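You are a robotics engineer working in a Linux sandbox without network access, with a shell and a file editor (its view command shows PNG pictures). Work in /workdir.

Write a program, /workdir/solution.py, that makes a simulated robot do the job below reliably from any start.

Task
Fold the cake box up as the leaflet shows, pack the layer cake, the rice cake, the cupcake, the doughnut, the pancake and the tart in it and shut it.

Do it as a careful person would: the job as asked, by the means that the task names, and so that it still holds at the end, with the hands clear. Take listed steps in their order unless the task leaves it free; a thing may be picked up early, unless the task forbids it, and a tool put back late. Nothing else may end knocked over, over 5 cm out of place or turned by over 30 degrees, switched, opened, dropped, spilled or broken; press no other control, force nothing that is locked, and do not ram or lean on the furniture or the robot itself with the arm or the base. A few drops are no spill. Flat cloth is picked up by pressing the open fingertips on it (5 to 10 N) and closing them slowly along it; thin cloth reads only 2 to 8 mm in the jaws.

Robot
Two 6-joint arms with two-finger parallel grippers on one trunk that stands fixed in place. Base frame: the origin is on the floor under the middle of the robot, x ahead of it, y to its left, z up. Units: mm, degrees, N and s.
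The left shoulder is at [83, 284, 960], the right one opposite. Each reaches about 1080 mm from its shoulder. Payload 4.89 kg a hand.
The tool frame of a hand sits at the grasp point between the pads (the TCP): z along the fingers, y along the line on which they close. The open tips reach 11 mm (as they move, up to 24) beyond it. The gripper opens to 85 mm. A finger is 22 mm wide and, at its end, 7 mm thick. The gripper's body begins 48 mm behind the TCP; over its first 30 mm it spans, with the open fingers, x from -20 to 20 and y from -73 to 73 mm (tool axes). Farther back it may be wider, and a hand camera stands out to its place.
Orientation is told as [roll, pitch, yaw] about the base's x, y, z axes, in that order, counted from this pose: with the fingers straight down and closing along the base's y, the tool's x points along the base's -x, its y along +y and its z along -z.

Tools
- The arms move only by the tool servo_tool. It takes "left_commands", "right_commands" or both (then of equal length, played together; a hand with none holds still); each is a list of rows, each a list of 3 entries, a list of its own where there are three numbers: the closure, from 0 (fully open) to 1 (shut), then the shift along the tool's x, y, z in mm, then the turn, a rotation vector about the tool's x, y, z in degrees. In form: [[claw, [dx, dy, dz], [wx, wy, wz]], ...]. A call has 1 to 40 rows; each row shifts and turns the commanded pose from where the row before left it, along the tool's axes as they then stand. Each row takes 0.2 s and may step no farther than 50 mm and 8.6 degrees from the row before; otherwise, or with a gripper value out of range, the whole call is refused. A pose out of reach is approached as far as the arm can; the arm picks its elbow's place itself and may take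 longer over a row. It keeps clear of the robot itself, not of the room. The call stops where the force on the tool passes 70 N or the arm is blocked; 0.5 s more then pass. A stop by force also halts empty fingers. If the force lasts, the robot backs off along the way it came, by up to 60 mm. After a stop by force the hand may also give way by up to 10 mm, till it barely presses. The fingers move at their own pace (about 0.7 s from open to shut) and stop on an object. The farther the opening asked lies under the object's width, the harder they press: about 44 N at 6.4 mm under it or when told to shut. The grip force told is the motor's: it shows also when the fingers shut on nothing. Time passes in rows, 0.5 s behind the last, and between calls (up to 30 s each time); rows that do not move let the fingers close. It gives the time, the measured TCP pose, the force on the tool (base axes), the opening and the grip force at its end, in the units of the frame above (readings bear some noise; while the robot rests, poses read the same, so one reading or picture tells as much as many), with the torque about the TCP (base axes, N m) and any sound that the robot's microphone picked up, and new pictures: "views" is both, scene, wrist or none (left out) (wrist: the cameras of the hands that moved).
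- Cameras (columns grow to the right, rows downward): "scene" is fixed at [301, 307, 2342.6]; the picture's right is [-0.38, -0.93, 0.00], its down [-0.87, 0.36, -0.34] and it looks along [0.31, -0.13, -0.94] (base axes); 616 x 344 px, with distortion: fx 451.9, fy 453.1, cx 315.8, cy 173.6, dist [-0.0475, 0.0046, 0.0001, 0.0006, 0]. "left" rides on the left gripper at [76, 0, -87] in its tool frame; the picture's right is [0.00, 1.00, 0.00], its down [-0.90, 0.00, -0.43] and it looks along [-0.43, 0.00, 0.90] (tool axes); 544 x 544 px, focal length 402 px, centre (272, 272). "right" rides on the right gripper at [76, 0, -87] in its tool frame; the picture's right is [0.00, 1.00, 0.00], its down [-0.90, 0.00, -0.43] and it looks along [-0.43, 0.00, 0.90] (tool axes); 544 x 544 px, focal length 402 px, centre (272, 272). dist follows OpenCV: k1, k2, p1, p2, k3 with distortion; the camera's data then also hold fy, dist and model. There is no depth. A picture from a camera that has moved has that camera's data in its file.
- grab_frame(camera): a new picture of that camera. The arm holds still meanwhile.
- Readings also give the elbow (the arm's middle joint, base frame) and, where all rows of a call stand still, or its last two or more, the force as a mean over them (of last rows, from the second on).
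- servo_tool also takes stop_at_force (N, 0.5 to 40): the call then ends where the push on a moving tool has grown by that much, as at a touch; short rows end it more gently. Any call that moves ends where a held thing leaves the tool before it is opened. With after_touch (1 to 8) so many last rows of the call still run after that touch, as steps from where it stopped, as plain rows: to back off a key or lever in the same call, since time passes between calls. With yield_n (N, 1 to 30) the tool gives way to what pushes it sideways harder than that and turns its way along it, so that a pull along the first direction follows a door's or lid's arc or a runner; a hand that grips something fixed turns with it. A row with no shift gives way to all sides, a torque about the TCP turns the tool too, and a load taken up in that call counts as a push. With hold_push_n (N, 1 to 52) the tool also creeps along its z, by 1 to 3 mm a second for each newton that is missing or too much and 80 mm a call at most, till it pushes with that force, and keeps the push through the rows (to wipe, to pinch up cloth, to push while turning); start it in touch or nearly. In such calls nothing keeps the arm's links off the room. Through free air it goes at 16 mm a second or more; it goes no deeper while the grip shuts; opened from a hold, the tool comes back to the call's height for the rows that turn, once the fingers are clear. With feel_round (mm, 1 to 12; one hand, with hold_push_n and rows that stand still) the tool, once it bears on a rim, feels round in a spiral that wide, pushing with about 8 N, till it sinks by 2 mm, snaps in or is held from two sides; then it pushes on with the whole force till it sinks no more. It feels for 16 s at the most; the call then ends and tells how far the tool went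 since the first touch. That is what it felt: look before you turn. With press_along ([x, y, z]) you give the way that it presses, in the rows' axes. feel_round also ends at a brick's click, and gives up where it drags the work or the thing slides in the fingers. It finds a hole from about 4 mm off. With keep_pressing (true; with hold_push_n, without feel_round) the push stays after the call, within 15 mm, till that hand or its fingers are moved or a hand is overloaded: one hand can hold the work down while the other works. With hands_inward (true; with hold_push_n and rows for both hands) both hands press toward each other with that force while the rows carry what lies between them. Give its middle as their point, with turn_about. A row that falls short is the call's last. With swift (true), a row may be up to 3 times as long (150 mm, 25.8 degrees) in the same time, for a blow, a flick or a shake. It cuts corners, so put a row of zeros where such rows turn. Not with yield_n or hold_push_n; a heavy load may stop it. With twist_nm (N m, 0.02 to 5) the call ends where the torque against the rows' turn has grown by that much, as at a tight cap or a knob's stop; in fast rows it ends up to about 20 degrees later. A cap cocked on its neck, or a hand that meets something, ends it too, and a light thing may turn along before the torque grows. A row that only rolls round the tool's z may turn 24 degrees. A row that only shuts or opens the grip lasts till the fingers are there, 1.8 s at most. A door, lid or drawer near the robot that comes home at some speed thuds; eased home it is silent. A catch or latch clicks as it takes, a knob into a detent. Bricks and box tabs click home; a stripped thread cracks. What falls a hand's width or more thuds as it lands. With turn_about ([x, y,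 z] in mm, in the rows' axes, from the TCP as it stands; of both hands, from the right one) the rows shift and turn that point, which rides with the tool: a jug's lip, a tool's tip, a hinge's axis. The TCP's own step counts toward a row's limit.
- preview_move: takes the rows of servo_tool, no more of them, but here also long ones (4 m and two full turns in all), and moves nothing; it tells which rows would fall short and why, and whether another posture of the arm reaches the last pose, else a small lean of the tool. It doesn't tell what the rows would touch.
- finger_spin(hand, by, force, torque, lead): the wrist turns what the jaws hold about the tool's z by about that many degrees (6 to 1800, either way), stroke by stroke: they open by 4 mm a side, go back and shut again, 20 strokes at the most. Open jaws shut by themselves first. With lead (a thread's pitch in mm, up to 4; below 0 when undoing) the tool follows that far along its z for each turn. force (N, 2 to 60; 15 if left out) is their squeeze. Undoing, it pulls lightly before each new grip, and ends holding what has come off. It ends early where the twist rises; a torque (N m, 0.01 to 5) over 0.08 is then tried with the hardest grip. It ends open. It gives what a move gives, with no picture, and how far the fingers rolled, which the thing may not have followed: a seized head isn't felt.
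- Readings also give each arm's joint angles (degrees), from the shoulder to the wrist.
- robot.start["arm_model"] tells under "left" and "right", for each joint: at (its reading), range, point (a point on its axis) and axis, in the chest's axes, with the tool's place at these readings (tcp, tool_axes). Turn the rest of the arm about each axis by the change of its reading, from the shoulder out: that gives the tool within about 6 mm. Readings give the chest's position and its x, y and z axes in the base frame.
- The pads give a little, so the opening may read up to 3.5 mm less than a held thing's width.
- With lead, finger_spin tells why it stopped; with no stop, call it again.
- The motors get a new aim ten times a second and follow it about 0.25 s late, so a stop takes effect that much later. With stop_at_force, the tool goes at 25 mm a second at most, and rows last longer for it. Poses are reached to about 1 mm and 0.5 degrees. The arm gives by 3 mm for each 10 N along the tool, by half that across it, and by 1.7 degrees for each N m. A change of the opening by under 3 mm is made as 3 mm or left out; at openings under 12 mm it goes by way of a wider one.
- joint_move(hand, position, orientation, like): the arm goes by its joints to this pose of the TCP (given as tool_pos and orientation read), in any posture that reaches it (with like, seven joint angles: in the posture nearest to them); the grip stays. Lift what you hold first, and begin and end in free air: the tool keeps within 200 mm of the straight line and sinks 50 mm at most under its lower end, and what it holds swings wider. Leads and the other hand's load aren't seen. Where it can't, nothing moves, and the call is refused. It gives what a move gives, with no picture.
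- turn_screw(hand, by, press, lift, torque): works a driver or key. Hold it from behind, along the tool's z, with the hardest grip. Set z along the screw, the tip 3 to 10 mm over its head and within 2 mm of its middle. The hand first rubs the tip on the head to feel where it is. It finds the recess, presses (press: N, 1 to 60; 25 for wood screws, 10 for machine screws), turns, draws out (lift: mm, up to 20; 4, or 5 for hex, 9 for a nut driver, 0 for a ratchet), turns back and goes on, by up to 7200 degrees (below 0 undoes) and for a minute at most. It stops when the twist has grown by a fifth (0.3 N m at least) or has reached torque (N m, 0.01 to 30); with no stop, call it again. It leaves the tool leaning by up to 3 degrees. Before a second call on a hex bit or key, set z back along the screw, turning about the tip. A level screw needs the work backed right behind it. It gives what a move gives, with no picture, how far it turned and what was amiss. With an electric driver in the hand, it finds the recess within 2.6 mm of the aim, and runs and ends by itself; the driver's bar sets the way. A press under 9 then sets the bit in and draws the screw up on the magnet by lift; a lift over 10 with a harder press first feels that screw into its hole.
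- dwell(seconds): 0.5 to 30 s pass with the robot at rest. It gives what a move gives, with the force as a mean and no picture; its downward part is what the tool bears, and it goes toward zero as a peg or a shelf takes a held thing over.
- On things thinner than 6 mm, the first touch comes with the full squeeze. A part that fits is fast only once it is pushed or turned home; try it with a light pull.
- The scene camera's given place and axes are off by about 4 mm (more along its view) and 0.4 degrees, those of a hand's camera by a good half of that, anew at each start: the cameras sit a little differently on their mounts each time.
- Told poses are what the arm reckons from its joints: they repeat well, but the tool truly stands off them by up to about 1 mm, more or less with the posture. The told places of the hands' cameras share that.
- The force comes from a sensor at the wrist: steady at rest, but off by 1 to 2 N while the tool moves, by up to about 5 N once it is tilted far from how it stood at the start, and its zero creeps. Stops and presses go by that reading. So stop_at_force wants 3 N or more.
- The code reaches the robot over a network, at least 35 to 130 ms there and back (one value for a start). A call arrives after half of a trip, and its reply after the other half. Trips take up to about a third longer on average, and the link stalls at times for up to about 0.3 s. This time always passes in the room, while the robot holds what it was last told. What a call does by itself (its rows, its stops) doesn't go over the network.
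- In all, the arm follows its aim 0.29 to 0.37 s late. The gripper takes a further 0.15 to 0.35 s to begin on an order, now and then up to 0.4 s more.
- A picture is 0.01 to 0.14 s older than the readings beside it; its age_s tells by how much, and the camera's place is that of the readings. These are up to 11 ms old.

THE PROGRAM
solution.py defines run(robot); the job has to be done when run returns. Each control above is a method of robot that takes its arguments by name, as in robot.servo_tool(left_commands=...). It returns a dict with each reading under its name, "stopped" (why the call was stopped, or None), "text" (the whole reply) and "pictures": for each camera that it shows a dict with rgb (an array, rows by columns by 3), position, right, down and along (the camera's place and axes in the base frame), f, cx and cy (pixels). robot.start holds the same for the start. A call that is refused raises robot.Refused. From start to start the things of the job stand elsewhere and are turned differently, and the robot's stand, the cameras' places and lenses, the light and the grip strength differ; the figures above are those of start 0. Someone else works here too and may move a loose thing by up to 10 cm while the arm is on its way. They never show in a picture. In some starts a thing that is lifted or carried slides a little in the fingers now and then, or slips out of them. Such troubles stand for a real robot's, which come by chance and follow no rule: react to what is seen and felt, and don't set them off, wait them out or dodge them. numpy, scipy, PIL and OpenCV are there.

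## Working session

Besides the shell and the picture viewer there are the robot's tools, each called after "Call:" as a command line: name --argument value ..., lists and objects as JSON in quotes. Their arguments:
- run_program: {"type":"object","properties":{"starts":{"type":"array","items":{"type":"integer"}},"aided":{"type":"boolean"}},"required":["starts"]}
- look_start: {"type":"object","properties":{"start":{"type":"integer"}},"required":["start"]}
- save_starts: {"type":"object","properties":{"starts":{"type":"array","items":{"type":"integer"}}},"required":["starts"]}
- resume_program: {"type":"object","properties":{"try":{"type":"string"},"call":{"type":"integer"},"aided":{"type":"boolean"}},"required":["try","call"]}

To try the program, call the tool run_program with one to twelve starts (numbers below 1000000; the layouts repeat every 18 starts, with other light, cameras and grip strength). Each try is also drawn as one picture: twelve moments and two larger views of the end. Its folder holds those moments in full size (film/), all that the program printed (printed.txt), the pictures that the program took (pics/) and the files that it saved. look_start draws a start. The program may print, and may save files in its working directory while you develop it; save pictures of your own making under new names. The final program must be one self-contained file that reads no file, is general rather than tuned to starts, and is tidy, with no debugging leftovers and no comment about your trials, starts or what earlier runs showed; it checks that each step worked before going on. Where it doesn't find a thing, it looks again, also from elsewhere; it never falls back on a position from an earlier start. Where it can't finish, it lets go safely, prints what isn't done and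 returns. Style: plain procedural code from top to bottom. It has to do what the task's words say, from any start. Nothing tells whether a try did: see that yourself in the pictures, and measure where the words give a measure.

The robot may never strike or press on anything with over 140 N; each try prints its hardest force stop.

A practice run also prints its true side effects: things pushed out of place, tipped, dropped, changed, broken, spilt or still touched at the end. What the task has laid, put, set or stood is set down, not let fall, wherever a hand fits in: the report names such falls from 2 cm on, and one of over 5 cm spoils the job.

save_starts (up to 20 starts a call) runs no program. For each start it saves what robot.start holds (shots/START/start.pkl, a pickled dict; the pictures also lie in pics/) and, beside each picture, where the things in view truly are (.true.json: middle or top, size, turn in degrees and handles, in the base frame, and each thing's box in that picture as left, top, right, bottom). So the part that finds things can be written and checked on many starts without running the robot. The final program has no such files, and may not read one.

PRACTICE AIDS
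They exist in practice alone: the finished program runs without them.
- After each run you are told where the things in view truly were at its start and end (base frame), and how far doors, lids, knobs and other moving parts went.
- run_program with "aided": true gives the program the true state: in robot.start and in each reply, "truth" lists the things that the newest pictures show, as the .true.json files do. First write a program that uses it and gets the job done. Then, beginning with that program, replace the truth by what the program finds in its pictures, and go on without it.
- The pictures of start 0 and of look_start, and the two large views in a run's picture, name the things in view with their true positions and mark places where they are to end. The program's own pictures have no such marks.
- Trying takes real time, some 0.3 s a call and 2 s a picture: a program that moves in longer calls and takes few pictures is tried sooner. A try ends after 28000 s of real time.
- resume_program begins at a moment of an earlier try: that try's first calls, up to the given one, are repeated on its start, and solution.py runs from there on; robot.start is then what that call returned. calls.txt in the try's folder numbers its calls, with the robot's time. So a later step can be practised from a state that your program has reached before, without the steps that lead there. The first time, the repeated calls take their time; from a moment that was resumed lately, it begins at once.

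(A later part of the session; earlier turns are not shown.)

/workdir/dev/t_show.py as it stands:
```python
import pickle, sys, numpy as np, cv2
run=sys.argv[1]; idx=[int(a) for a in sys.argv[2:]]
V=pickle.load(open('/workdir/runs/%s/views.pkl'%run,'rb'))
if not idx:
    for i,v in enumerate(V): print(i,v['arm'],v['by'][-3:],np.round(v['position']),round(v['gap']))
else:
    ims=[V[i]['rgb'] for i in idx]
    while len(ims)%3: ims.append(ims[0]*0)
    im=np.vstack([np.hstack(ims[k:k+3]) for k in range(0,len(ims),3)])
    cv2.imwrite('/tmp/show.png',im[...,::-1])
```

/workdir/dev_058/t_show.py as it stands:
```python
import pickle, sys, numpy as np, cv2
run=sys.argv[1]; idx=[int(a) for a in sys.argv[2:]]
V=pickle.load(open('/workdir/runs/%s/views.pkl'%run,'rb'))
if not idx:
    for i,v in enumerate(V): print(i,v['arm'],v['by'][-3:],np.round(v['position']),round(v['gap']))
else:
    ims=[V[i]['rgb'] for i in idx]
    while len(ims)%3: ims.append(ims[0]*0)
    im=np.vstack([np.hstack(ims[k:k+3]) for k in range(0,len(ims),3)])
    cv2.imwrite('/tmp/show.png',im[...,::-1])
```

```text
truly, at the start (base frame, mm): cake box middle [819.0, -74.0, 741.0], turned 5.0 degrees; layer cake middle [748.0, 389.0, 765.0], turned -114.0 degrees; cake box inside top [819.0, -72.0, 743.0], turned 5.0 degrees; rice cake middle [804.0, -566.0, 765.0], turned 22.0 degrees; cupcake middle [819.0, 342.0, 767.0], turned -126.0 degrees; doughnut middle [786.0, -483.0, 760.0], turned 10.0 degrees; pancake middle [889.0, 294.0, 761.0], turned -111.0 degrees; tart middle [768.0, -400.0, 761.0], turned 25.0 degrees; cake box left lid wing middle [692.0, 126.0, 741.0], turned to 0.0 degrees (shut 90.0, open 0.0); cake box left front ear middle [708.0, -191.0, 741.0], turned to -0.0 degrees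 (shut 90.0, open 0.0); cake box left back ear middle [690.0, 21.0, 741.0], turned to 0.0 degrees (shut 90.0, open 0.0); cake box lid flap middle [794.0, 227.0, 741.0], turned to 0.0 degrees (shut 90.0, open 0.0); cake box left side middle [699.0, -84.0, 741.0], turned to 0.0 degrees (shut 90.0, open 0.0); cake box lid middle [802.0, 132.0, 741.0], turned to 0.0 degrees (shut 90.0, open 0.0); leaf board middle [786.0, -483.0, 745.0], turned 15.0 degrees; cake box inner wall middle [832.0, -233.0, 741.0], turned to 0.0 degrees (shut 90.0, open 0.0)
truly, at the end (base frame, mm): cake box middle [707.0, -68.0, 741.0], turned 0.0 degrees; layer cake middle [655.0, -33.0, 758.0], turned -180.0 degrees; cake box inside top [707.0, -66.0, 743.0], turned 0.0 degrees; rice cake middle [653.0, -99.0, 758.0], turned 1.0 degrees; cupcake middle [703.0, -29.0, 760.0], turned -119.0 degrees; doughnut middle [706.0, -92.0, 753.0], turned 16.0 degrees; pancake middle [755.0, -31.0, 754.0], turned -179.0 degrees; tart middle [760.0, -93.0, 754.0], turned 23.0 degrees; cake box lid middle [707.0, -61.0, 787.0], turned to 94.5 degrees (shut 90.0, open 0.0); cake box back wall middle [706.0, 15.0, 766.0], turned to 87.6 degrees (shut 90.0, open 0.0); cake box wall top middle [708.0, -147.0, 789.0], turned to 94.1 degrees (shut 90.0, open 0.0); cake box left back ear middle [637.0, 10.0, 766.0], turned to 89.4 degrees (shut 90.0, open 0.0); cake box right back ear middle [776.0, 11.0, 766.0], turned to 89.4 degrees (shut 90.0, open 0.0); cake box left lid wing middle [618.0, -64.0, 768.0], turned to 99.3 degrees (shut 90.0, open 0.0); cake box right lid wing middle [796.0, -63.0, 768.0], turned to 99.0 degrees (shut 90.0, open 0.0); cake box left side middle [611.0, -69.0, 766.0], turned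 to 89.9 degrees (shut 90.0, open 0.0)
truly, parts that move: cake box left lid wing turns from 90 (shut) to 0 (open) degrees: 0 at the start, 0 to 169.3 on the way, 99.3 at the end; cake box left front ear turns from 90 (shut) to 0 (open) degrees: -0 at the start, -37.3 to 161.2 on the way, 89.6 at the end; cake box left back ear turns from 90 (shut) to 0 (open) degrees: 0 at the start, -37.3 to 162.1 on the way, 89.4 at the end; cake box lid flap turns from 90 (shut) to 0 (open) degrees: 0 at the start, 0 to 103.1 on the way, 85.1 at the end; cake box left side turns from 90 (shut) to 0 (open) degrees: 0 at the start, -0.5 to 148.8 on the way, 89.9 at the end; cake box lid turns from 90 (shut) to 0 (open) degrees: 0 at the start, -1.3 to 94.5 on the way, 94.5 at the end; cake box inner wall turns from 90 (shut) to 0 (open) degrees: 0 at the start, 0 to 109.2 on the way, 85.1 at the end; cake box front wall turns from 90 (shut) to 0 (open) degrees: -0 at the start, -0 to 90.6 on the way, 89.4 at the end
The box is folded, packed and shut.

start 66: the program ran to its end; ended at 859 s after 384 calls; force stops 0; side effects: none; picture: runs/059_start66/film.png
truly, at the start (base frame, mm): cake box middle [768.0, 37.0, 741.0], turned -179.0 degrees; layer cake middle [779.0, 330.0, 765.0], turned -80.0 degrees; cake box inside top [769.0, 36.0, 743.0], turned -179.0 degrees; rice cake middle [744.0, -498.0, 765.0], turned -107.0 degrees; cupcake middle [864.0, 330.0, 767.0], turned -92.0 degrees; doughnut middle [820.0, -536.0, 760.0], turned -119.0 degrees; pancake middle [950.0, 330.0, 761.0], turned -77.0 degrees; tart middle [897.0, -573.0, 761.0], turned -104.0 degrees; cake box right front ear middle [645.0, 142.0, 741.0], turned to -0.0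 degrees (shut 90.0, open 0.0); cake box right side middle [648.0, 35.0, 741.0], turned to 0.0 degrees (shut 90.0, open 0.0); cake box front wall middle [766.0, 143.0, 741.0], turned to -0.0 degrees (shut 90.0, open 0.0); cake box wall top middle [765.0, 171.0, 741.0], turned to -0.0 degrees (shut 90.0, open 0.0); cake box inner wall middle [765.0, 197.0, 741.0], turned to 0.0 degrees (shut 90.0, open 0.0); cake box right lid wing middle [663.0, -174.0, 741.0], turned to 0.0 degrees (shut 90.0, open 0.0); cake box right back ear middle [651.0, -71.0, 741.0], turned to 0.0 degrees (shut 90.0, open 0.0); cake box lid flap middle [776.0, -265.0, 741.0], turned to 0.0 degrees (shut 90.0, open 0.0)
truly, at the end (base frame, mm): cake box middle [705.0, 65.0, 741.0], turned -179.0 degrees; cake box inside top [706.0, 64.0, 743.0], turned -179.0 degrees; cake box lid middle [706.0, 58.0, 787.0], turned to 94.3 degrees (shut 90.0, open 0.0); cake box back wall middle [707.0, -17.0, 766.0], turned to 87.6 degrees (shut 90.0, open 0.0); cake box wall top middle [704.0, 144.0, 789.0], turned to 94.8 degrees (shut 90.0, open 0.0); cake box right lid wing middle [617.0, 59.0, 769.0], turned to 99.8 degrees (shut 90.0, open 0.0); cake box left lid wing middle [795.0, 62.0, 768.0], turned to 99.1 degrees (shut 90.0, open 0.0); cake box right side middle [609.0, 64.0, 766.0], turned to 90.2 degrees (shut 90.0, open 0.0); cake box left side middle [802.0, 67.0, 766.0], turned to 89.8 degrees (shut 90.0, open 0.0); cake box lid flap middle [704.0, 136.0, 765.0], turned to 85.3 degrees (shut 90.0, open 0.0); cake box inner wall middle [704.0, 140.0, 765.0], turned to 84.4 degrees (shut 90.0, open 0.0); cake box front wall middle [704.0, 147.0, 766.0], turned to 89.4 degrees (shut 90.0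, open 0.0); cake box right front ear middle [637.0, 142.0, 765.0], turned to 89.6 degrees (shut 90.0, open 0.0); box leaflet middle [1032.0, -179.0, 873.0], turned -92.0 degrees; leaf board middle [820.0, -536.0, 745.0], turned -114.0 degrees; leaf board middle [864.0, 330.0, 745.0], turned -87.0 degrees
truly, parts that move: cake box right front ear turns from 90 (shut) to 0 (open) degrees: -0 at the start, -40.9 to 153.7 on the way, 89.6 at the end; cake box right side turns from 90 (shut) to 0 (open) degrees: 0 at the start, -0.1 to 149.7 on the way, 90.2 at the end; cake box front wall turns from 90 (shut) to 0 (open) degrees: -0 at the start, -0 to 90.5 on the way, 89.4 at the end; cake box wall top turns from 90 (shut) to 0 (open) degrees: -0 at the start, -0 to 97.9 on the way, 94.8 at the end; cake box inner wall turns from 90 (shut) to 0 (open) degrees: 0 at the start, 0 to 108.8 on the way, 84.4 at the end; cake box right lid wing turns from 90 (shut) to 0 (open) degrees: 0 at the start, 0 to 170 on the way, 99.8 at the end; cake box right back ear turns from 90 (shut) to 0 (open) degrees: 0 at the start, -40.9 to 161.7 on the way, 90.7 at the end; cake box lid flap turns from 90 (shut) to 0 (open) degrees: 0 at the start, 0 to 102.8 on the way, 85.3 at the end
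The box is folded, packed and shut.

start 67: the program ran to its end; ended at 828 s after 367 calls; force stops 0; side effects: none; picture: runs/059_start67/film.png
truly, at the start (base frame, mm): cake box middle [810.0, -118.0, 741.0], turned 175.0 degrees; layer cake middle [727.0, 442.0, 765.0], turned -142.0 degrees; cake box inside top [810.0, -119.0, 743.0], turned 175.0 degrees; rice cake middle [1038.0, -536.0, 765.0], turned 120.0 degrees; cupcake middle [768.0, 367.0, 767.0], turned -154.0 degrees; doughnut middle [959.0, -566.0, 760.0], turned 108.0 degrees; pancake middle [808.0, 292.0, 761.0], turned -139.0 degrees; tart middle [879.0, -596.0, 761.0], turned 123.0 degrees; cake box right front ear middle [700.0, 0.0, 741.0], turned to -0.0 degrees (shut 90.0, open 0.0); cake box right side middle [690.0, -107.0, 741.0], turned to 0.0 degrees (shut 90.0, open 0.0); cake box inner wall middle [825.0, 42.0, 741.0], turned to 0.0 degrees (shut 90.0, open 0.0); cake box wall top middle [822.0, 15.0, 741.0], turned to -0.0 degrees (shut 90.0, open 0.0); cake box front wall middle [820.0, -12.0, 741.0], turned to -0.0 degrees (shut 90.0, open 0.0); leaf board middle [768.0, 367.0, 745.0], turned -149.0 degrees
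truly, at the end (base frame, mm): cake box inside top [707.0, 63.0, 743.0], turned 180.0 degrees; cake box lid middle [707.0, 58.0, 787.0], turned to 94.3 degrees (shut 90.0, open 0.0); cake box back wall middle [706.0, -18.0, 766.0], turned to 87.5 degrees (shut 90.0, open 0.0); cake box wall top middle [707.0, 144.0, 789.0], turned to 93.7 degrees (shut 90.0, open 0.0); cake box right lid wing middle [617.0, 61.0, 769.0], turned to 98.4 degrees (shut 90.0, open 0.0); cake box left lid wing middle [796.0, 60.0, 769.0], turned to 98.3 degrees (shut 90.0, open 0.0); cake box right side middle [610.0, 66.0, 766.0], turned to 90.0 degrees (shut 90.0, open 0.0); cake box left side middle [803.0, 65.0, 766.0], turned to 89.8 degrees (shut 90.0, open 0.0); cake box lid flap middle [707.0, 135.0, 765.0], turned to 85.4 degrees (shut 90.0, open 0.0); cake box inner wall middle [707.0, 140.0, 765.0], turned to 85.5 degrees (shut 90.0, open 0.0); cake box front wall middle [707.0, 147.0, 766.0], turned to 89.4 degrees (shut 90.0, open 0.0); cake box right front ear middle [640.0, 144.0, 766.0], turned to 89.6 degrees (shut 90.0, open 0.0); leaf board middle [768.0, 367.0, 745.0], turned -149.0 degrees; box leaflet middle [1114.0, -26.0, 873.0], turned -82.0 degrees
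truly, parts that move: cake box right front ear turns from 90 (shut) to 0 (open) degrees: -0 at the start, -36.1 to 158 on the way, 89.6 at the end; cake box right side turns from 90 (shut) to 0 (open) degrees: 0 at the start, -0.3 to 148.5 on the way, 90 at the end; cake box inner wall turns from 90 (shut) to 0 (open) degrees: 0 at the start, 0 to 109.4 on the way, 85.5 at the end; cake box wall top turns from 90 (shut) to 0 (open) degrees: -0 at the start, -0 to 98.4 on the way, 93.7 at the end; cake box front wall turns from 90 (shut) to 0 (open) degrees: -0 at the start, -0.1 to 90.5 on the way, 89.4 at the end; cake box right back ear turns from 90 (shut) to 0 (open) degrees: 0 at the start, -36.1 to 159.8 on the way, 89.4 at the end; cake box right lid wing turns from 90 (shut) to 0 (open) degrees: 0 at the start, -0.6 to 168.3 on the way, 98.4 at the end; cake box back wall turns from 90 (shut) to 0 (open) degrees: -0 at the start, -0 to 90.7 on the way, 87.5 at the end
The box is folded, packed and shut.

start 68: the program ran to its end; ended at 846 s after 392 calls; force stops 0; side effects: none; picture: runs/059_start68/film.png
truly, at the start (base frame, mm): cake box middle [818.0, 131.0, 741.0], turned 170.0 degrees; layer cake middle [751.0, 419.0, 765.0], turned -31.0 degrees; cake box inside top [818.0, 129.0, 743.0], turned 170.0 degrees; rice cake middle [829.0, -448.0, 765.0], turned -17.0 degrees; cupcake middle [807.0, 483.0, 767.0], turned -43.0 degrees; doughnut middle [867.0, -372.0, 760.0], turned -29.0 degrees; pancake middle [862.0, 548.0, 761.0], turned -28.0 degrees; tart middle [905.0, -295.0, 761.0], turned -14.0 degrees; cake box right front ear middle [718.0, 257.0, 741.0], turned to -0.0 degrees (shut 90.0, open 0.0);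 cake box right lid wing middle [674.0, -57.0, 741.0], turned to 0.0 degrees (shut 90.0, open 0.0); cake box right side middle [699.0, 151.0, 741.0], turned to 0.0 degrees (shut 90.0, open 0.0); cake box wall top middle [841.0, 262.0, 741.0], turned to -0.0 degrees (shut 90.0, open 0.0); cake box inner wall middle [845.0, 288.0, 741.0], turned to 0.0 degrees (shut 90.0, open 0.0); cake box front wall middle [836.0, 235.0, 741.0], turned to -0.0 degrees (shut 90.0, open 0.0); cake box right back ear middle [682.0, 47.0, 741.0], turned to 0.0 degrees (shut 90.0, open 0.0); cake box lid flap middle [768.0, -167.0, 741.0], turned to 0.0 degrees (shut 90.0, open 0.0)
truly, at the end (base frame, mm): cake box middle [707.0, 74.0, 741.0], turned -180.0 degrees; cake box inside top [707.0, 72.0, 743.0], turned -180.0 degrees; cake box lid middle [707.0, 67.0, 787.0], turned to 94.6 degrees (shut 90.0, open 0.0); cake box back wall middle [707.0, -9.0, 766.0], turned to 87.6 degrees (shut 90.0, open 0.0); cake box wall top middle [707.0, 152.0, 790.0], turned to 86.9 degrees (shut 90.0, open 0.0); cake box right back ear middle [638.0, -5.0, 766.0], turned to 89.4 degrees (shut 90.0, open 0.0); cake box right lid wing middle [618.0, 69.0, 768.0], turned to 99.4 degrees (shut 90.0, open 0.0); cake box left lid wing middle [797.0, 69.0, 768.0], turned to 98.4 degrees (shut 90.0, open 0.0); cake box right side middle [611.0, 74.0, 766.0], turned to 89.7 degrees (shut 90.0, open 0.0); cake box left side middle [804.0, 74.0, 766.0], turned to 89.6 degrees (shut 90.0, open 0.0); cake box lid flap middle [707.0, 144.0, 764.0], turned to 85.1 degrees (shut 90.0, open 0.0); cake box inner wall middle [707.0, 149.0, 766.0], turned to 92.2 degrees (shut 90.0, open 0.0); cake box front wall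 middle [707.0, 156.0, 766.0], turned to 89.4 degrees (shut 90.0, open 0.0); cake box right front ear middle [640.0, 152.0, 766.0], turned to 89.6 degrees (shut 90.0, open 0.0); leaf board middle [867.0, -372.0, 745.0], turned -24.0 degrees; box leaflet middle [1110.0, 56.0, 873.0], turned -94.0 degrees
truly, parts that move: cake box right front ear turns from 90 (shut) to 0 (open) degrees: -0 at the start, -39.5 to 158.9 on the way, 89.6 at the end; cake box right lid wing turns from 90 (shut) to 0 (open) degrees: 0 at the start, -0.1 to 169.4 on the way, 99.4 at the end; cake box right side turns from 90 (shut) to 0 (open) degrees: 0 at the start, -0.8 to 149.3 on the way, 89.7 at the end; cake box wall top turns from 90 (shut) to 0 (open) degrees: -0 at the start, -0 to 97.7 on the way, 86.9 at the end; cake box inner wall turns from 90 (shut) to 0 (open) degrees: 0 at the start, 0 to 109 on the way, 92.2 at the end; cake box front wall turns from 90 (shut) to 0 (open) degrees: -0 at the start, -0 to 90.5 on the way, 89.4 at the end; cake box right back ear turns from 90 (shut) to 0 (open) degrees: 0 at the start, -39.4 to 159.5 on the way, 89.4 at the end; cake box lid flap turns from 90 (shut) to 0 (open) degrees: 0 at the start, 0 to 102.8 on the way, 85.1 at the end
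The box is folded, packed and shut.

start 69: the program ran to its end; ended at 809 s after 375 calls; force stops 0; side effects: none; picture: runs/059_start69/film.png
truly, at the start (base frame, mm): cake box middle [772.0, 45.0, 741.0], turned -161.0 degrees; layer cake middle [873.0, 461.0, 765.0], turned 106.0 degrees; cake box inside top [773.0, 44.0, 743.0], turned -161.0 degrees; rice cake middle [837.0, -469.0, 765.0], turned 47.0 degrees; cupcake middle [788.0, 451.0, 767.0], turned 94.0 degrees; doughnut middle [785.0, -401.0, 760.0], turned 35.0 degrees; pancake middle [703.0, 442.0, 761.0], turned 109.0 degrees; tart middle [733.0, -334.0, 761.0], turned 50.0 degrees; leaf board middle [788.0, 451.0, 745.0], turned 99.0 degrees; cake box inner wall middle [720.0, 197.0, 741.0], turned to 0.0 degrees (shut 90.0, open 0.0); cake box wall top middle [729.0, 171.0, 741.0], turned to -0.0 degrees (shut 90.0, open 0.0); cake box front wall middle [738.0, 145.0, 741.0], turned to -0.0 degrees (shut 90.0, open 0.0); cake box right front ear middle [623.0, 108.0, 741.0], turned to -0.0 degrees (shut 90.0, open 0.0); cake box left front ear middle [851.0, 186.0, 741.0], turned to -0.0 degrees (shut 90.0, open 0.0); cake box right back ear middle [692.0, -93.0, 741.0], turned to 0.0 degrees (shut 90.0, open 0.0); cake box right lid wing middle [736.0, -189.0, 741.0], turned to 0.0 degrees (shut 90.0, open 0.0)
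truly, at the end (base frame, mm): cake box middle [708.0, 86.0, 741.0], turned 180.0 degrees; cake box inside top [708.0, 84.0, 743.0], turned 180.0 degrees; cake box lid middle [708.0, 79.0, 787.0], turned to 94.3 degrees (shut 90.0, open 0.0); cake box back wall middle [707.0, 3.0, 766.0], turned to 87.7 degrees (shut 90.0, open 0.0); cake box wall top middle [709.0, 165.0, 789.0], turned to 94.2 degrees (shut 90.0, open 0.0); cake box right back ear middle [638.0, 9.0, 765.0], turned to 91.5 degrees (shut 90.0, open 0.0); cake box right lid wing middle [619.0, 82.0, 768.0], turned to 99.0 degrees (shut 90.0, open 0.0); cake box left lid wing middle [797.0, 81.0, 768.0], turned to 98.7 degrees (shut 90.0, open 0.0); cake box right side middle [612.0, 87.0, 766.0], turned to 90.1 degrees (shut 90.0, open 0.0); cake box left side middle [805.0, 85.0, 766.0], turned to 89.7 degrees (shut 90.0, open 0.0); cake box lid flap middle [709.0, 156.0, 764.0], turned to 85.4 degrees (shut 90.0, open 0.0); cake box inner wall middle [709.0, 161.0, 765.0], turned to 85.0 degrees (shut 90.0, open 0.0); cake box front wall middle [709.0, 168.0, 766.0], turned to 89.4 degrees (shut 90.0, open 0.0); cake box right front ear middle [641.0, 165.0, 765.0], turned to 89.6 degrees (shut 90.0, open 0.0); leaf board middle [783.0, -403.0, 745.0], turned 42.0 degrees; box leaflet middle [1127.0, 61.0, 873.0], turned -100.0 degrees
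truly, parts that move: cake box inner wall turns from 90 (shut) to 0 (open) degrees: 0 at the start, 0 to 109.3 on the way, 85 at the end; cake box wall top turns from 90 (shut) to 0 (open) degrees: -0 at the start, -0 to 98 on the way, 94.2 at the end; cake box front wall turns from 90 (shut) to 0 (open) degrees: -0 at the start, -0 to 90.5 on the way, 89.4 at the end; cake box right front ear turns from 90 (shut) to 0 (open) degrees: -0 at the start, -42.9 to 157.5 on the way, 89.6 at the end; cake box left front ear turns from 90 (shut) to 0 (open) degrees: -0 at the start, -27.9 to 155.8 on the way, 89.6 at the end; cake box right back ear turns from 90 (shut) to 0 (open) degrees: 0 at the start, -42.9 to 162.1 on the way, 91.5 at the end; cake box right lid wing turns from 90 (shut) to 0 (open) degrees: 0 at the start, -0.3 to 168.8 on the way, 99 at the end; cake box right side turns from 90 (shut) to 0 (open) degrees: 0 at the start, 0 to 150.2 on the way, 90.1 at the end
The box is folded, packed and shut.

start 70: the program ran to its end; ended at 829 s after 391 calls; force stops 0; side effects: none; picture: runs/059_start70/film.png
truly, at the start (base frame, mm): cake box middle [822.0, -41.0, 741.0], turned 7.0 degrees; layer cake middle [873.0, 411.0, 765.0], turned -8.0 degrees; cake box inside top [822.0, -39.0, 743.0], turned 7.0 degrees; rice cake middle [876.0, -476.0, 765.0], turned -12.0 degrees; cupcake middle [899.0, 492.0, 767.0], turned -20.0 degrees; doughnut middle [907.0, -397.0, 760.0], turned -24.0 degrees; pancake middle [925.0, 573.0, 761.0], turned -5.0 degrees; tart middle [938.0, -318.0, 761.0], turned -9.0 degrees; cake box left lid wing middle [686.0, 153.0, 741.0], turned to 0.0 degrees (shut 90.0, open 0.0); cake box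 left back ear middle [689.0, 48.0, 741.0], turned to 0.0 degrees (shut 90.0, open 0.0); cake box lid flap middle [783.0, 259.0, 741.0], turned to 0.0 degrees (shut 90.0, open 0.0); cake box lid middle [796.0, 164.0, 741.0], turned to 0.0 degrees (shut 90.0, open 0.0); cake box left side middle [702.0, -56.0, 741.0], turned to 0.0 degrees (shut 90.0, open 0.0); cake box back wall middle [808.0, 64.0, 741.0], turned to -0.0 degrees (shut 90.0, open 0.0)
truly, at the end (base frame, mm): cake box middle [708.0, -71.0, 741.0], turned 2.0 degrees; layer cake middle [654.0, -37.0, 758.0], turned 2.0 degrees; cake box inside top [708.0, -69.0, 743.0], turned 2.0 degrees; rice cake middle [655.0, -102.0, 758.0], turned 2.0 degrees; cupcake middle [702.0, -30.0, 760.0], turned -16.0 degrees; doughnut middle [705.0, -96.0, 753.0], turned -24.0 degrees; pancake middle [756.0, -30.0, 754.0], turned 2.0 degrees; tart middle [760.0, -95.0, 754.0], turned -13.0 degrees; cake box lid middle [708.0, -64.0, 787.0], turned to 94.2 degrees (shut 90.0, open 0.0); cake box back wall middle [705.0, 12.0, 766.0], turned to 87.6 degrees (shut 90.0, open 0.0); cake box wall top middle [710.0, -150.0, 789.0], turned to 94.0 degrees (shut 90.0, open 0.0); cake box left back ear middle [636.0, 5.0, 765.0], turned to 89.7 degrees (shut 90.0, open 0.0); cake box right back ear middle [775.0, 9.0, 766.0], turned to 89.7 degrees (shut 90.0, open 0.0); cake box left lid wing middle [619.0, -69.0, 769.0], turned to 99.4 degrees (shut 90.0, open 0.0); cake box right lid wing middle [797.0, -64.0, 769.0], turned to 99.1 degrees (shut 90.0, open 0.0); cake box left side middle [611.0, -74.0, 766.0], turned to 90.0 degrees (shut 90.0, open 0.0)
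truly, parts that move: cake box left lid wing turns from 90 (shut) to 0 (open) degrees: 0 at the start, 0 to 169.6 on the way, 99.4 at the end; cake box left back ear turns from 90 (shut) to 0 (open) degrees: 0 at the start, -38.3 to 161.8 on the way, 89.7 at the end; cake box lid flap turns from 90 (shut) to 0 (open) degrees: 0 at the start, 0 to 102.8 on the way, 85.5 at the end; cake box lid turns from 90 (shut) to 0 (open) degrees: 0 at the start, -1.3 to 94.2 on the way, 94.2 at the end; cake box left side turns from 90 (shut) to 0 (open) degrees: 0 at the start, -0.6 to 149 on the way, 90 at the end; cake box back wall turns from 90 (shut) to 0 (open) degrees: -0 at the start, -0 to 90.7 on the way, 87.6 at the end; cake box left front ear turns from 90 (shut) to 0 (open) degrees: -0 at the start, -38.3 to 160.4 on the way, 89.6 at the end; cake box front wall turns from 90 (shut) to 0 (open) degrees: -0 at the start, -0 to 90.6 on the way, 89.4 at the end
The box is folded, packed and shut.

start 71: the program ran to its end; ended at 1108 s after 597 calls; force stops 0; side effects: kuih tart was dropped, not set down; tart was let fall 7 cm into its place; picture: runs/059_start71/film.png
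truly, at the start (base frame, mm): cake box middle [831.0, 92.0, 741.0], turned 176.0 degrees; layer cake middle [880.0, 560.0, 765.0], turned 138.0 degrees; cake box inside top [831.0, 90.0, 743.0], turned 176.0 degrees; rice cake middle [865.0, -367.0, 765.0], turned -167.0 degrees; cupcake middle [813.0, 508.0, 767.0], turned 126.0 degrees; doughnut middle [869.0, -452.0, 760.0], turned -179.0 degrees; pancake middle [746.0, 455.0, 761.0], turned 141.0 degrees; tart middle [874.0, -537.0, 761.0], turned -164.0 degrees; cake box right lid wing middle [705.0, -108.0, 741.0], turned to 0.0 degrees (shut 90.0, open 0.0); cake box right front ear middle [719.0, 208.0, 741.0], turned to -0.0 degrees (shut 90.0, open 0.0); cake box right back ear middle [703.0, -4.0, 741.0], turned to 0.0 degrees (shut 90.0, open 0.0); cake box right side middle [711.0, 101.0, 741.0], turned to 0.0 degrees (shut 90.0, open 0.0); cake box lid flap middle [808.0, -209.0, 741.0], turned to 0.0 degrees (shut 90.0, open 0.0); cake box lid middle [815.0, -114.0, 741.0], turned to 0.0 degrees (shut 90.0, open 0.0); cake box front wall middle [839.0, 197.0, 741.0], turned to -0.0 degrees (shut 90.0, open 0.0); cake box wall top middle [841.0, 225.0, 741.0], turned to -0.0 degrees (shut 90.0, open 0.0)
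truly, at the end (base frame, mm): cake box middle [708.0, 81.0, 741.0], turned -180.0 degrees; layer cake middle [655.0, 112.0, 758.0], turned -180.0 degrees; cake box inside top [708.0, 79.0, 743.0], turned -180.0 degrees; rice cake middle [654.0, 47.0, 758.0], turned 180.0 degrees; cupcake middle [702.0, 109.0, 760.0], turned 119.0 degrees; doughnut middle [709.0, 45.0, 753.0], turned -177.0 degrees; pancake middle [757.0, 115.0, 754.0], turned -180.0 degrees; tart middle [834.0, 13.0, 751.0], turned -171.0 degrees; cake box lid flap middle [709.0, -161.0, 884.0], turned to 48.8 degrees (shut 90.0, open 0.0); cake box right lid wing middle [620.0, -91.0, 834.0], turned to 100.1 degrees (shut 90.0, open 0.0); cake box lid middle [708.0, -99.0, 818.0], turned to -0.3 degrees (shut 90.0, open 0.0)
truly, parts that move: cake box right lid wing turns from 90 (shut) to 0 (open) degrees: 0 at the start, -0.4 to 170.3 on the way, 100.1 at the end; cake box right front ear turns from 90 (shut) to 0 (open) degrees: -0 at the start, -30.6 to 158 on the way, 89.6 at the end; cake box right back ear turns from 90 (shut) to 0 (open) degrees: 0 at the start, -30.6 to 161.3 on the way, 95.1 at the end; cake box right side turns from 90 (shut) to 0 (open) degrees: 0 at the start, -0.6 to 147.3 on the way, 88.9 at the end; cake box lid flap turns from 90 (shut) to 0 (open) degrees: 0 at the start, 0 to 93.7 on the way, 48.8 at the end; cake box lid turns from 90 (shut) to 0 (open) degrees: 0 at the start, -0.3 to 0.1 on the way, -0.3 at the end; cake box front wall turns from 90 (shut) to 0 (open) degrees: -0 at the start, -0 to 90.5 on the way, 89.4 at the end; cake box wall top turns from 90 (shut) to 0 (open) degrees: -0 at the start, -0 to 98 on the way, 84.6 at the end
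Stopped: the tart would not go into the box. Not done: packing the cakes, shutting the box.

start 72: the program ran to its end; ended at 855 s after 409 calls; force stops 0; side effects: none; picture: runs/059_start72/film.png
truly, at the start (base frame, mm): cake box middle [842.0, 8.0, 741.0], turned 17.0 degrees; layer cake middle [879.0, 631.0, 765.0], turned 155.0 degrees; cake box inside top [841.0, 10.0, 743.0], turned 17.0 degrees; rice cake middle [758.0, -331.0, 765.0], turned -52.0 degrees; cupcake middle [831.0, 561.0, 767.0], turned 143.0 degrees; doughnut middle [833.0, -290.0, 760.0], turned -64.0 degrees; pancake middle [782.0, 491.0, 761.0], turned 158.0 degrees; tart middle [908.0, -250.0, 761.0], turned -49.0 degrees; cake box lid flap middle [751.0, 297.0, 741.0], turned to 0.0 degrees (shut 90.0, open 0.0); cake box left lid wing middle [674.0, 175.0, 741.0], turned to 0.0 degrees (shut 90.0, open 0.0); cake box lid middle [780.0, 205.0, 741.0], turned to 0.0 degrees (shut 90.0, open 0.0); cake box left front ear middle [759.0, -130.0, 741.0], turned to -0.0 degrees (shut 90.0, open 0.0); cake box left side middle [727.0, -28.0, 741.0], turned to 0.0 degrees (shut 90.0, open 0.0); cake box right lid wing middle [885.0, 241.0, 741.0], turned to 0.0 degrees (shut 90.0, open 0.0); cake box left back ear middle [695.0, 72.0, 741.0], turned to 0.0 degrees (shut 90.0, open 0.0); cake box back wall middle [810.0, 109.0, 741.0], turned to -0.0 degrees (shut 90.0, open 0.0)
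truly, at the end (base frame, mm): cake box middle [707.0, -67.0, 741.0], turned 0.0 degrees; layer cake middle [654.0, -32.0, 758.0], turned -180.0 degrees; cake box inside top [707.0, -65.0, 743.0], turned 0.0 degrees; rice cake middle [652.0, -99.0, 758.0], turned 0.0 degrees; cupcake middle [701.0, -29.0, 760.0], turned 134.0 degrees; doughnut middle [708.0, -92.0, 753.0], turned -72.0 degrees; pancake middle [754.0, -31.0, 754.0], turned -179.0 degrees; tart middle [760.0, -94.0, 754.0], turned -60.0 degrees; cake box lid middle [707.0, -60.0, 786.0], turned to 94.8 degrees (shut 90.0, open 0.0); cake box back wall middle [707.0, 16.0, 766.0], turned to 87.6 degrees (shut 90.0, open 0.0); cake box wall top middle [707.0, -145.0, 789.0], turned to 93.7 degrees (shut 90.0, open 0.0); cake box left back ear middle [637.0, 11.0, 765.0], turned to 89.8 degrees (shut 90.0, open 0.0); cake box right back ear middle [776.0, 12.0, 766.0], turned to 89.7 degrees (shut 90.0, open 0.0); cake box left lid wing middle [618.0, -62.0, 768.0], turned to 99.5 degrees (shut 90.0, open 0.0); cake box right lid wing middle [796.0, -61.0, 768.0], turned to 99.5 degrees (shut 90.0, open 0.0); cake box left side middle [611.0, -67.0, 766.0], turned to 90.2 degrees (shut 90.0, open 0.0)
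truly, parts that move: cake box lid flap turns from 90 (shut) to 0 (open) degrees: 0 at the start, 0 to 103.4 on the way, 84.9 at the end; cake box left lid wing turns from 90 (shut) to 0 (open) degrees: 0 at the start, -0.8 to 169.5 on the way, 99.5 at the end; cake box lid turns from 90 (shut) to 0 (open) degrees: 0 at the start, -1.2 to 94.8 on the way, 94.8 at the end; cake box left front ear turns from 90 (shut) to 0 (open) degrees: -0 at the start, -43.7 to 157.8 on the way, 89.6 at the end; cake box left side turns from 90 (shut) to 0 (open) degrees: 0 at the start, 0 to 150.4 on the way, 90.2 at the end; cake box right lid wing turns from 90 (shut) to 0 (open) degrees: 0 at the start, 0 to 169.7 on the way, 99.5 at the end; cake box left back ear turns from 90 (shut) to 0 (open) degrees: 0 at the start, -43.6 to 164 on the way, 89.8 at the end; cake box back wall turns from 90 (shut) to 0 (open) degrees: -0 at the start, -0 to 90.7 on the way, 87.6 at the end
The box is folded, packed and shut.

start 73: the program ran to its end; ended at 758 s after 351 calls; force stops 0; side effects: none; picture: runs/059_start73/film.png
truly, at the start (base frame, mm): cake box middle [784.0, 136.0, 741.0], turned 169.0 degrees; layer cake middle [862.0, 413.0, 765.0], turned 65.0 degrees; cake box inside top [783.0, 134.0, 743.0], turned 169.0 degrees; rice cake middle [798.0, -318.0, 765.0], turned -73.0 degrees; cupcake middle [792.0, 461.0, 767.0], turned 53.0 degrees; doughnut middle [882.0, -307.0, 760.0], turned -85.0 degrees; pancake middle [722.0, 510.0, 761.0], turned 68.0 degrees; tart middle [967.0, -296.0, 761.0], turned -70.0 degrees; cake box right front ear middle [685.0, 264.0, 741.0], turned to -0.0 degrees (shut 90.0, open 0.0); leaf board middle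 [792.0, 461.0, 745.0], turned 58.0 degrees; cake box inner wall middle [813.0, 293.0, 741.0], turned to 0.0 degrees (shut 90.0, open 0.0); cake box wall top middle [808.0, 267.0, 741.0], turned to -0.0 degrees (shut 90.0, open 0.0); cake box right side middle [665.0, 158.0, 741.0], turned to 0.0 degrees (shut 90.0, open 0.0); cake box front wall middle [803.0, 240.0, 741.0], turned to -0.0 degrees (shut 90.0, open 0.0); cake box right back ear middle [646.0, 55.0, 741.0], turned to 0.0 degrees (shut 90.0, open 0.0)
truly, at the end (base frame, mm): cake box middle [707.0, 71.0, 741.0], turned -180.0 degrees; layer cake middle [652.0, 100.0, 758.0], turned 0.0 degrees; cake box inside top [707.0, 69.0, 743.0], turned -180.0 degrees; rice cake middle [653.0, 35.0, 758.0], turned 0.0 degrees; cupcake middle [701.0, 96.0, 760.0], turned 49.0 degrees; doughnut middle [707.0, 33.0, 753.0], turned -93.0 degrees; pancake middle [752.0, 103.0, 754.0], turned 0.0 degrees; tart middle [761.0, 40.0, 754.0], turned -77.0 degrees
truly, parts that move: cake box right front ear turns from 90 (shut) to 0 (open) degrees: -0 at the start, -43.5 to 160.2 on the way, 89.6 at the end; cake box inner wall turns from 90 (shut) to 0 (open) degrees: 0 at the start, 0 to 108.8 on the way, 85 at the end; cake box wall top turns from 90 (shut) to 0 (open) degrees: -0 at the start, -0 to 98.1 on the way, 94.2 at the end; cake box right side turns from 90 (shut) to 0 (open) degrees: 0 at the start, 0 to 150.3 on the way, 90 at the end; cake box front wall turns from 90 (shut) to 0 (open) degrees: -0 at the start, -0 to 90.5 on the way, 89.4 at the end; cake box right back ear turns from 90 (shut) to 0 (open) degrees: 0 at the start, -43.5 to 160.6 on the way, 94.7 at the end; cake box lid flap turns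 from 90 (shut) to 0 (open) degrees: 0 at the start, 0 to 94.2 on the way, 48.3 at the end; cake box right lid wing turns from 90 (shut) to 0 (open) degrees: 0 at the start, 0 to 168.9 on the way, 99.1 at the end
Stopped: the box was not found. Not done: packing the cakes, shutting the box.
```

```bash
cd /workdir; tail -22 runs/059_start73/trace.txt; python3 dev/t_show.py 059_start73 | tail -14; echo; awk '/pack_cake.*pancake/{f=1} f' runs/059_start71/trace.txt | cut -c1-150
```

```text
  seen dough [704.3 -30.8   0. ] err[-1.7  0.2] yaw86 0.91
pack_cake #299 doughnut true(array([ 1.7, -0.2, 13. ]), 0, -94.0)
  seen panca [ 722.8 -512.   111. ] err[ 0.8 -2. ] yaw-1 0.92
  seen panca [ 722.8 -512.   111. ] err[ 0.8 -2. ] yaw-1 0.91
holding #308 True sq1.9 gap27.3
holding #309 True sq2.0 gap27.3
pick #309 pancake F (array([ 49. , -33. ,   5.5]), np.float64(12.9)) gap27.3 sq2.0
holding #310 True sq1.8 gap27.3
holding #311 True sq2.1 gap27.3
set_down #312 True [ 48.7 -32.6   5.6]
locate #319 tray [705.7 -70.1  -0. ] err[-1.3  0.9 -0. ] 0.86 
  seen panca [ 752.6 -103.1    0. ] err[ 0.6 -0.1] yaw0 0.88
pack_cake #319 pancake true(array([-0.6,  0.1, 14. ]), 0, 0.0)
  seen tart [963.8 297.    0. ] err[-3.2  1. ] yaw-70 0.82
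  seen tart [962.8 296.    0. ] err[-4.2  0. ] yaw-70 0.67
holding #329 True sq0.8 gap42.5
holding #330 True sq0.8 gap42.5
pick #330 tart L (array([53., 30.,  8.]), np.float64(14.6)) gap42.5 sq0.8
holding #331 True sq0.9 gap42.5
holding #332 True sq0.9 gap42.5
set_down #333 True [52.8 30.4  7.7]
withdraw #351 
66 left ['run', 'pack_cakes', 'pack_cake'] [ 677. -102. 1011.] 60
67 left ['pack_cake', 'locate', 'look_over_box'] [ 613. -119. 1130.] 85
68 right ['pack_cake', 'locate', 'look_over_box'] [ 611.  140. 1130.] 85
69 right ['pack_cake', 'close_in', '<lambda>'] [873. 310. 992.] 60
70 right ['pack_cake', 'close_in', '<lambda>'] [872. 308. 894.] 60
71 right ['run', 'pack_cakes', 'pack_cake'] [666. -40. 993.] 60
72 left ['pack_cake', 'locate', 'look_over_box'] [ 612. -120. 1129.] 85
73 right ['pack_cake', 'locate', 'look_over_box'] [ 615.  140. 1131.] 85
74 left ['pack_cake', 'locate', 'look_over_box'] [ 399. -290. 1190.] 85
75 right ['pack_cake', 'locate', 'look_over_box'] [ 400.  -30. 1191.] 85
76 left ['pack_cake', 'locate', 'look_over_box'] [ 422. -290. 1090.] 85
77 right ['pack_cake', 'locate', 'look_over_box'] [ 424.  -30. 1091.] 85
78 left ['pack_cake', 'locate', 'look_over_box'] [ 387. -290. 1240.] 85
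79 right ['pack_cake', 'locate', 'look_over_box'] [ 389.  -30. 1241.] 85

pack_cake #331 pancake true(array([ 0.3, -0.1, 14. ]), 0, -180.0)
  seen tart [872.6 537.    0. ] err[-1.4  0. ] yaw16 0.86
  seen tart [871.6 537.    0. ] err[-2.4  0. ] yaw16 0.79
holding #342 True sq0.5 gap42.5
holding #345 True sq1.0 gap42.5
pick #345 tart L (array([53., 30.,  8.]), np.float64(14.8)) gap42.5 sq1.0
holding #351 False sq0.1 gap42.0
set_down #351 False [73.  39.8 78. ]
holding #356 False sq0.0 gap42.0
locate #363 tray [706.6 -81.8  -0.1] err[-1.4 -0.8 -0.1] 0.85 
  seen tart None 0.50
  seen tart [828.6 -10.    0. ] err[-5.4  3. ] yaw9 0.63
  seen tart None 0.50
  seen tart [828.6 -10.    0. ] err[-5.4  3. ] yaw9 0.63
pick #388 tart L None gap60.0 sq0.2
locate #394 tray [706.9 -82.   -0.2] err[-1.1 -1.  -0.2] 0.84 
  seen tart None 0.50
  seen tart [829.6 -10.    0. ] err[-4.4  3. ] yaw9 0.63
  seen tart None 0.50
  seen tart [829.6 -10.    0. ] err[-4.4  3. ] yaw9 0.62
pick #419 tart L None gap60.0 sq0.1
locate #425 tray [706.5 -82.   -0.1] err[-1.5 -1.  -0.1] 0.90 
  seen tart None 0.50
  seen tart [828.6 -10.    0. ] err[-5.4  3. ] yaw9 0.63
  seen tart None 0.50
  seen tart [828.6 -10.    0. ] err[-5.4  3. ] yaw9 0.62
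pick #450 tart L None gap60.0 sq0.6
locate #456 tray [706.7 -82.1  -0.2] err[-1.3 -1.1 -0.2] 0.86 
  seen tart None 0.50
  seen tart [828.6 -10.    0. ] err[-5.4  3. ] yaw9 0.63
  seen tart None 0.50
  seen tart [828.6 -10.    0. ] err[-5.4  3. ] yaw9 0.61
pick #481 tart L None gap60.0 sq0.1
locate #487 tray [706.6 -81.9  -0.1] err[-1.4 -0.9 -0.1] 0.88 
  seen tart None 0.50
  seen tart [828.6 -10.    0. ] err[-5.4  3. ] yaw9 0.63
  seen tart None 0.50
  seen tart [828.6 -10.    0. ] err[-5.4  3. ] yaw9 0.63
pick #512 tart L None gap60.0 sq0.2
locate #518 tray [706.7 -82.   -0.1] err[-1.3 -1.  -0.1] 0.89 
  seen tart None 0.50
  seen tart [829.6 -10.    0. ] err[-4.4  3. ] yaw9 0.63
  seen tart None 0.50
  seen tart [829.6 -10.    0. ] err[-4.4  3. ] yaw9 0.62
pick #543 tart L None gap60.0 sq0.1
locate #549 tray [706.6 -81.9  -0.1] err[-1.4 -0.9 -0.1] 0.82 
  seen tart None 0.50
  seen tart [828.6 -10.    0. ] err[-5.4  3. ] yaw9 0.62
  seen tart None 0.50
  seen tart [829.6 -10.    0. ] err[-4.4  3. ] yaw9 0.62
pick #574 tart L None gap60.0 sq0.3
locate #580 tray [706.7 -81.8  -0.1] err[-1.3 -0.8 -0.1] 0.82 
  seen tart None 0.50
withdraw #597 lf=49 rlw=100
```

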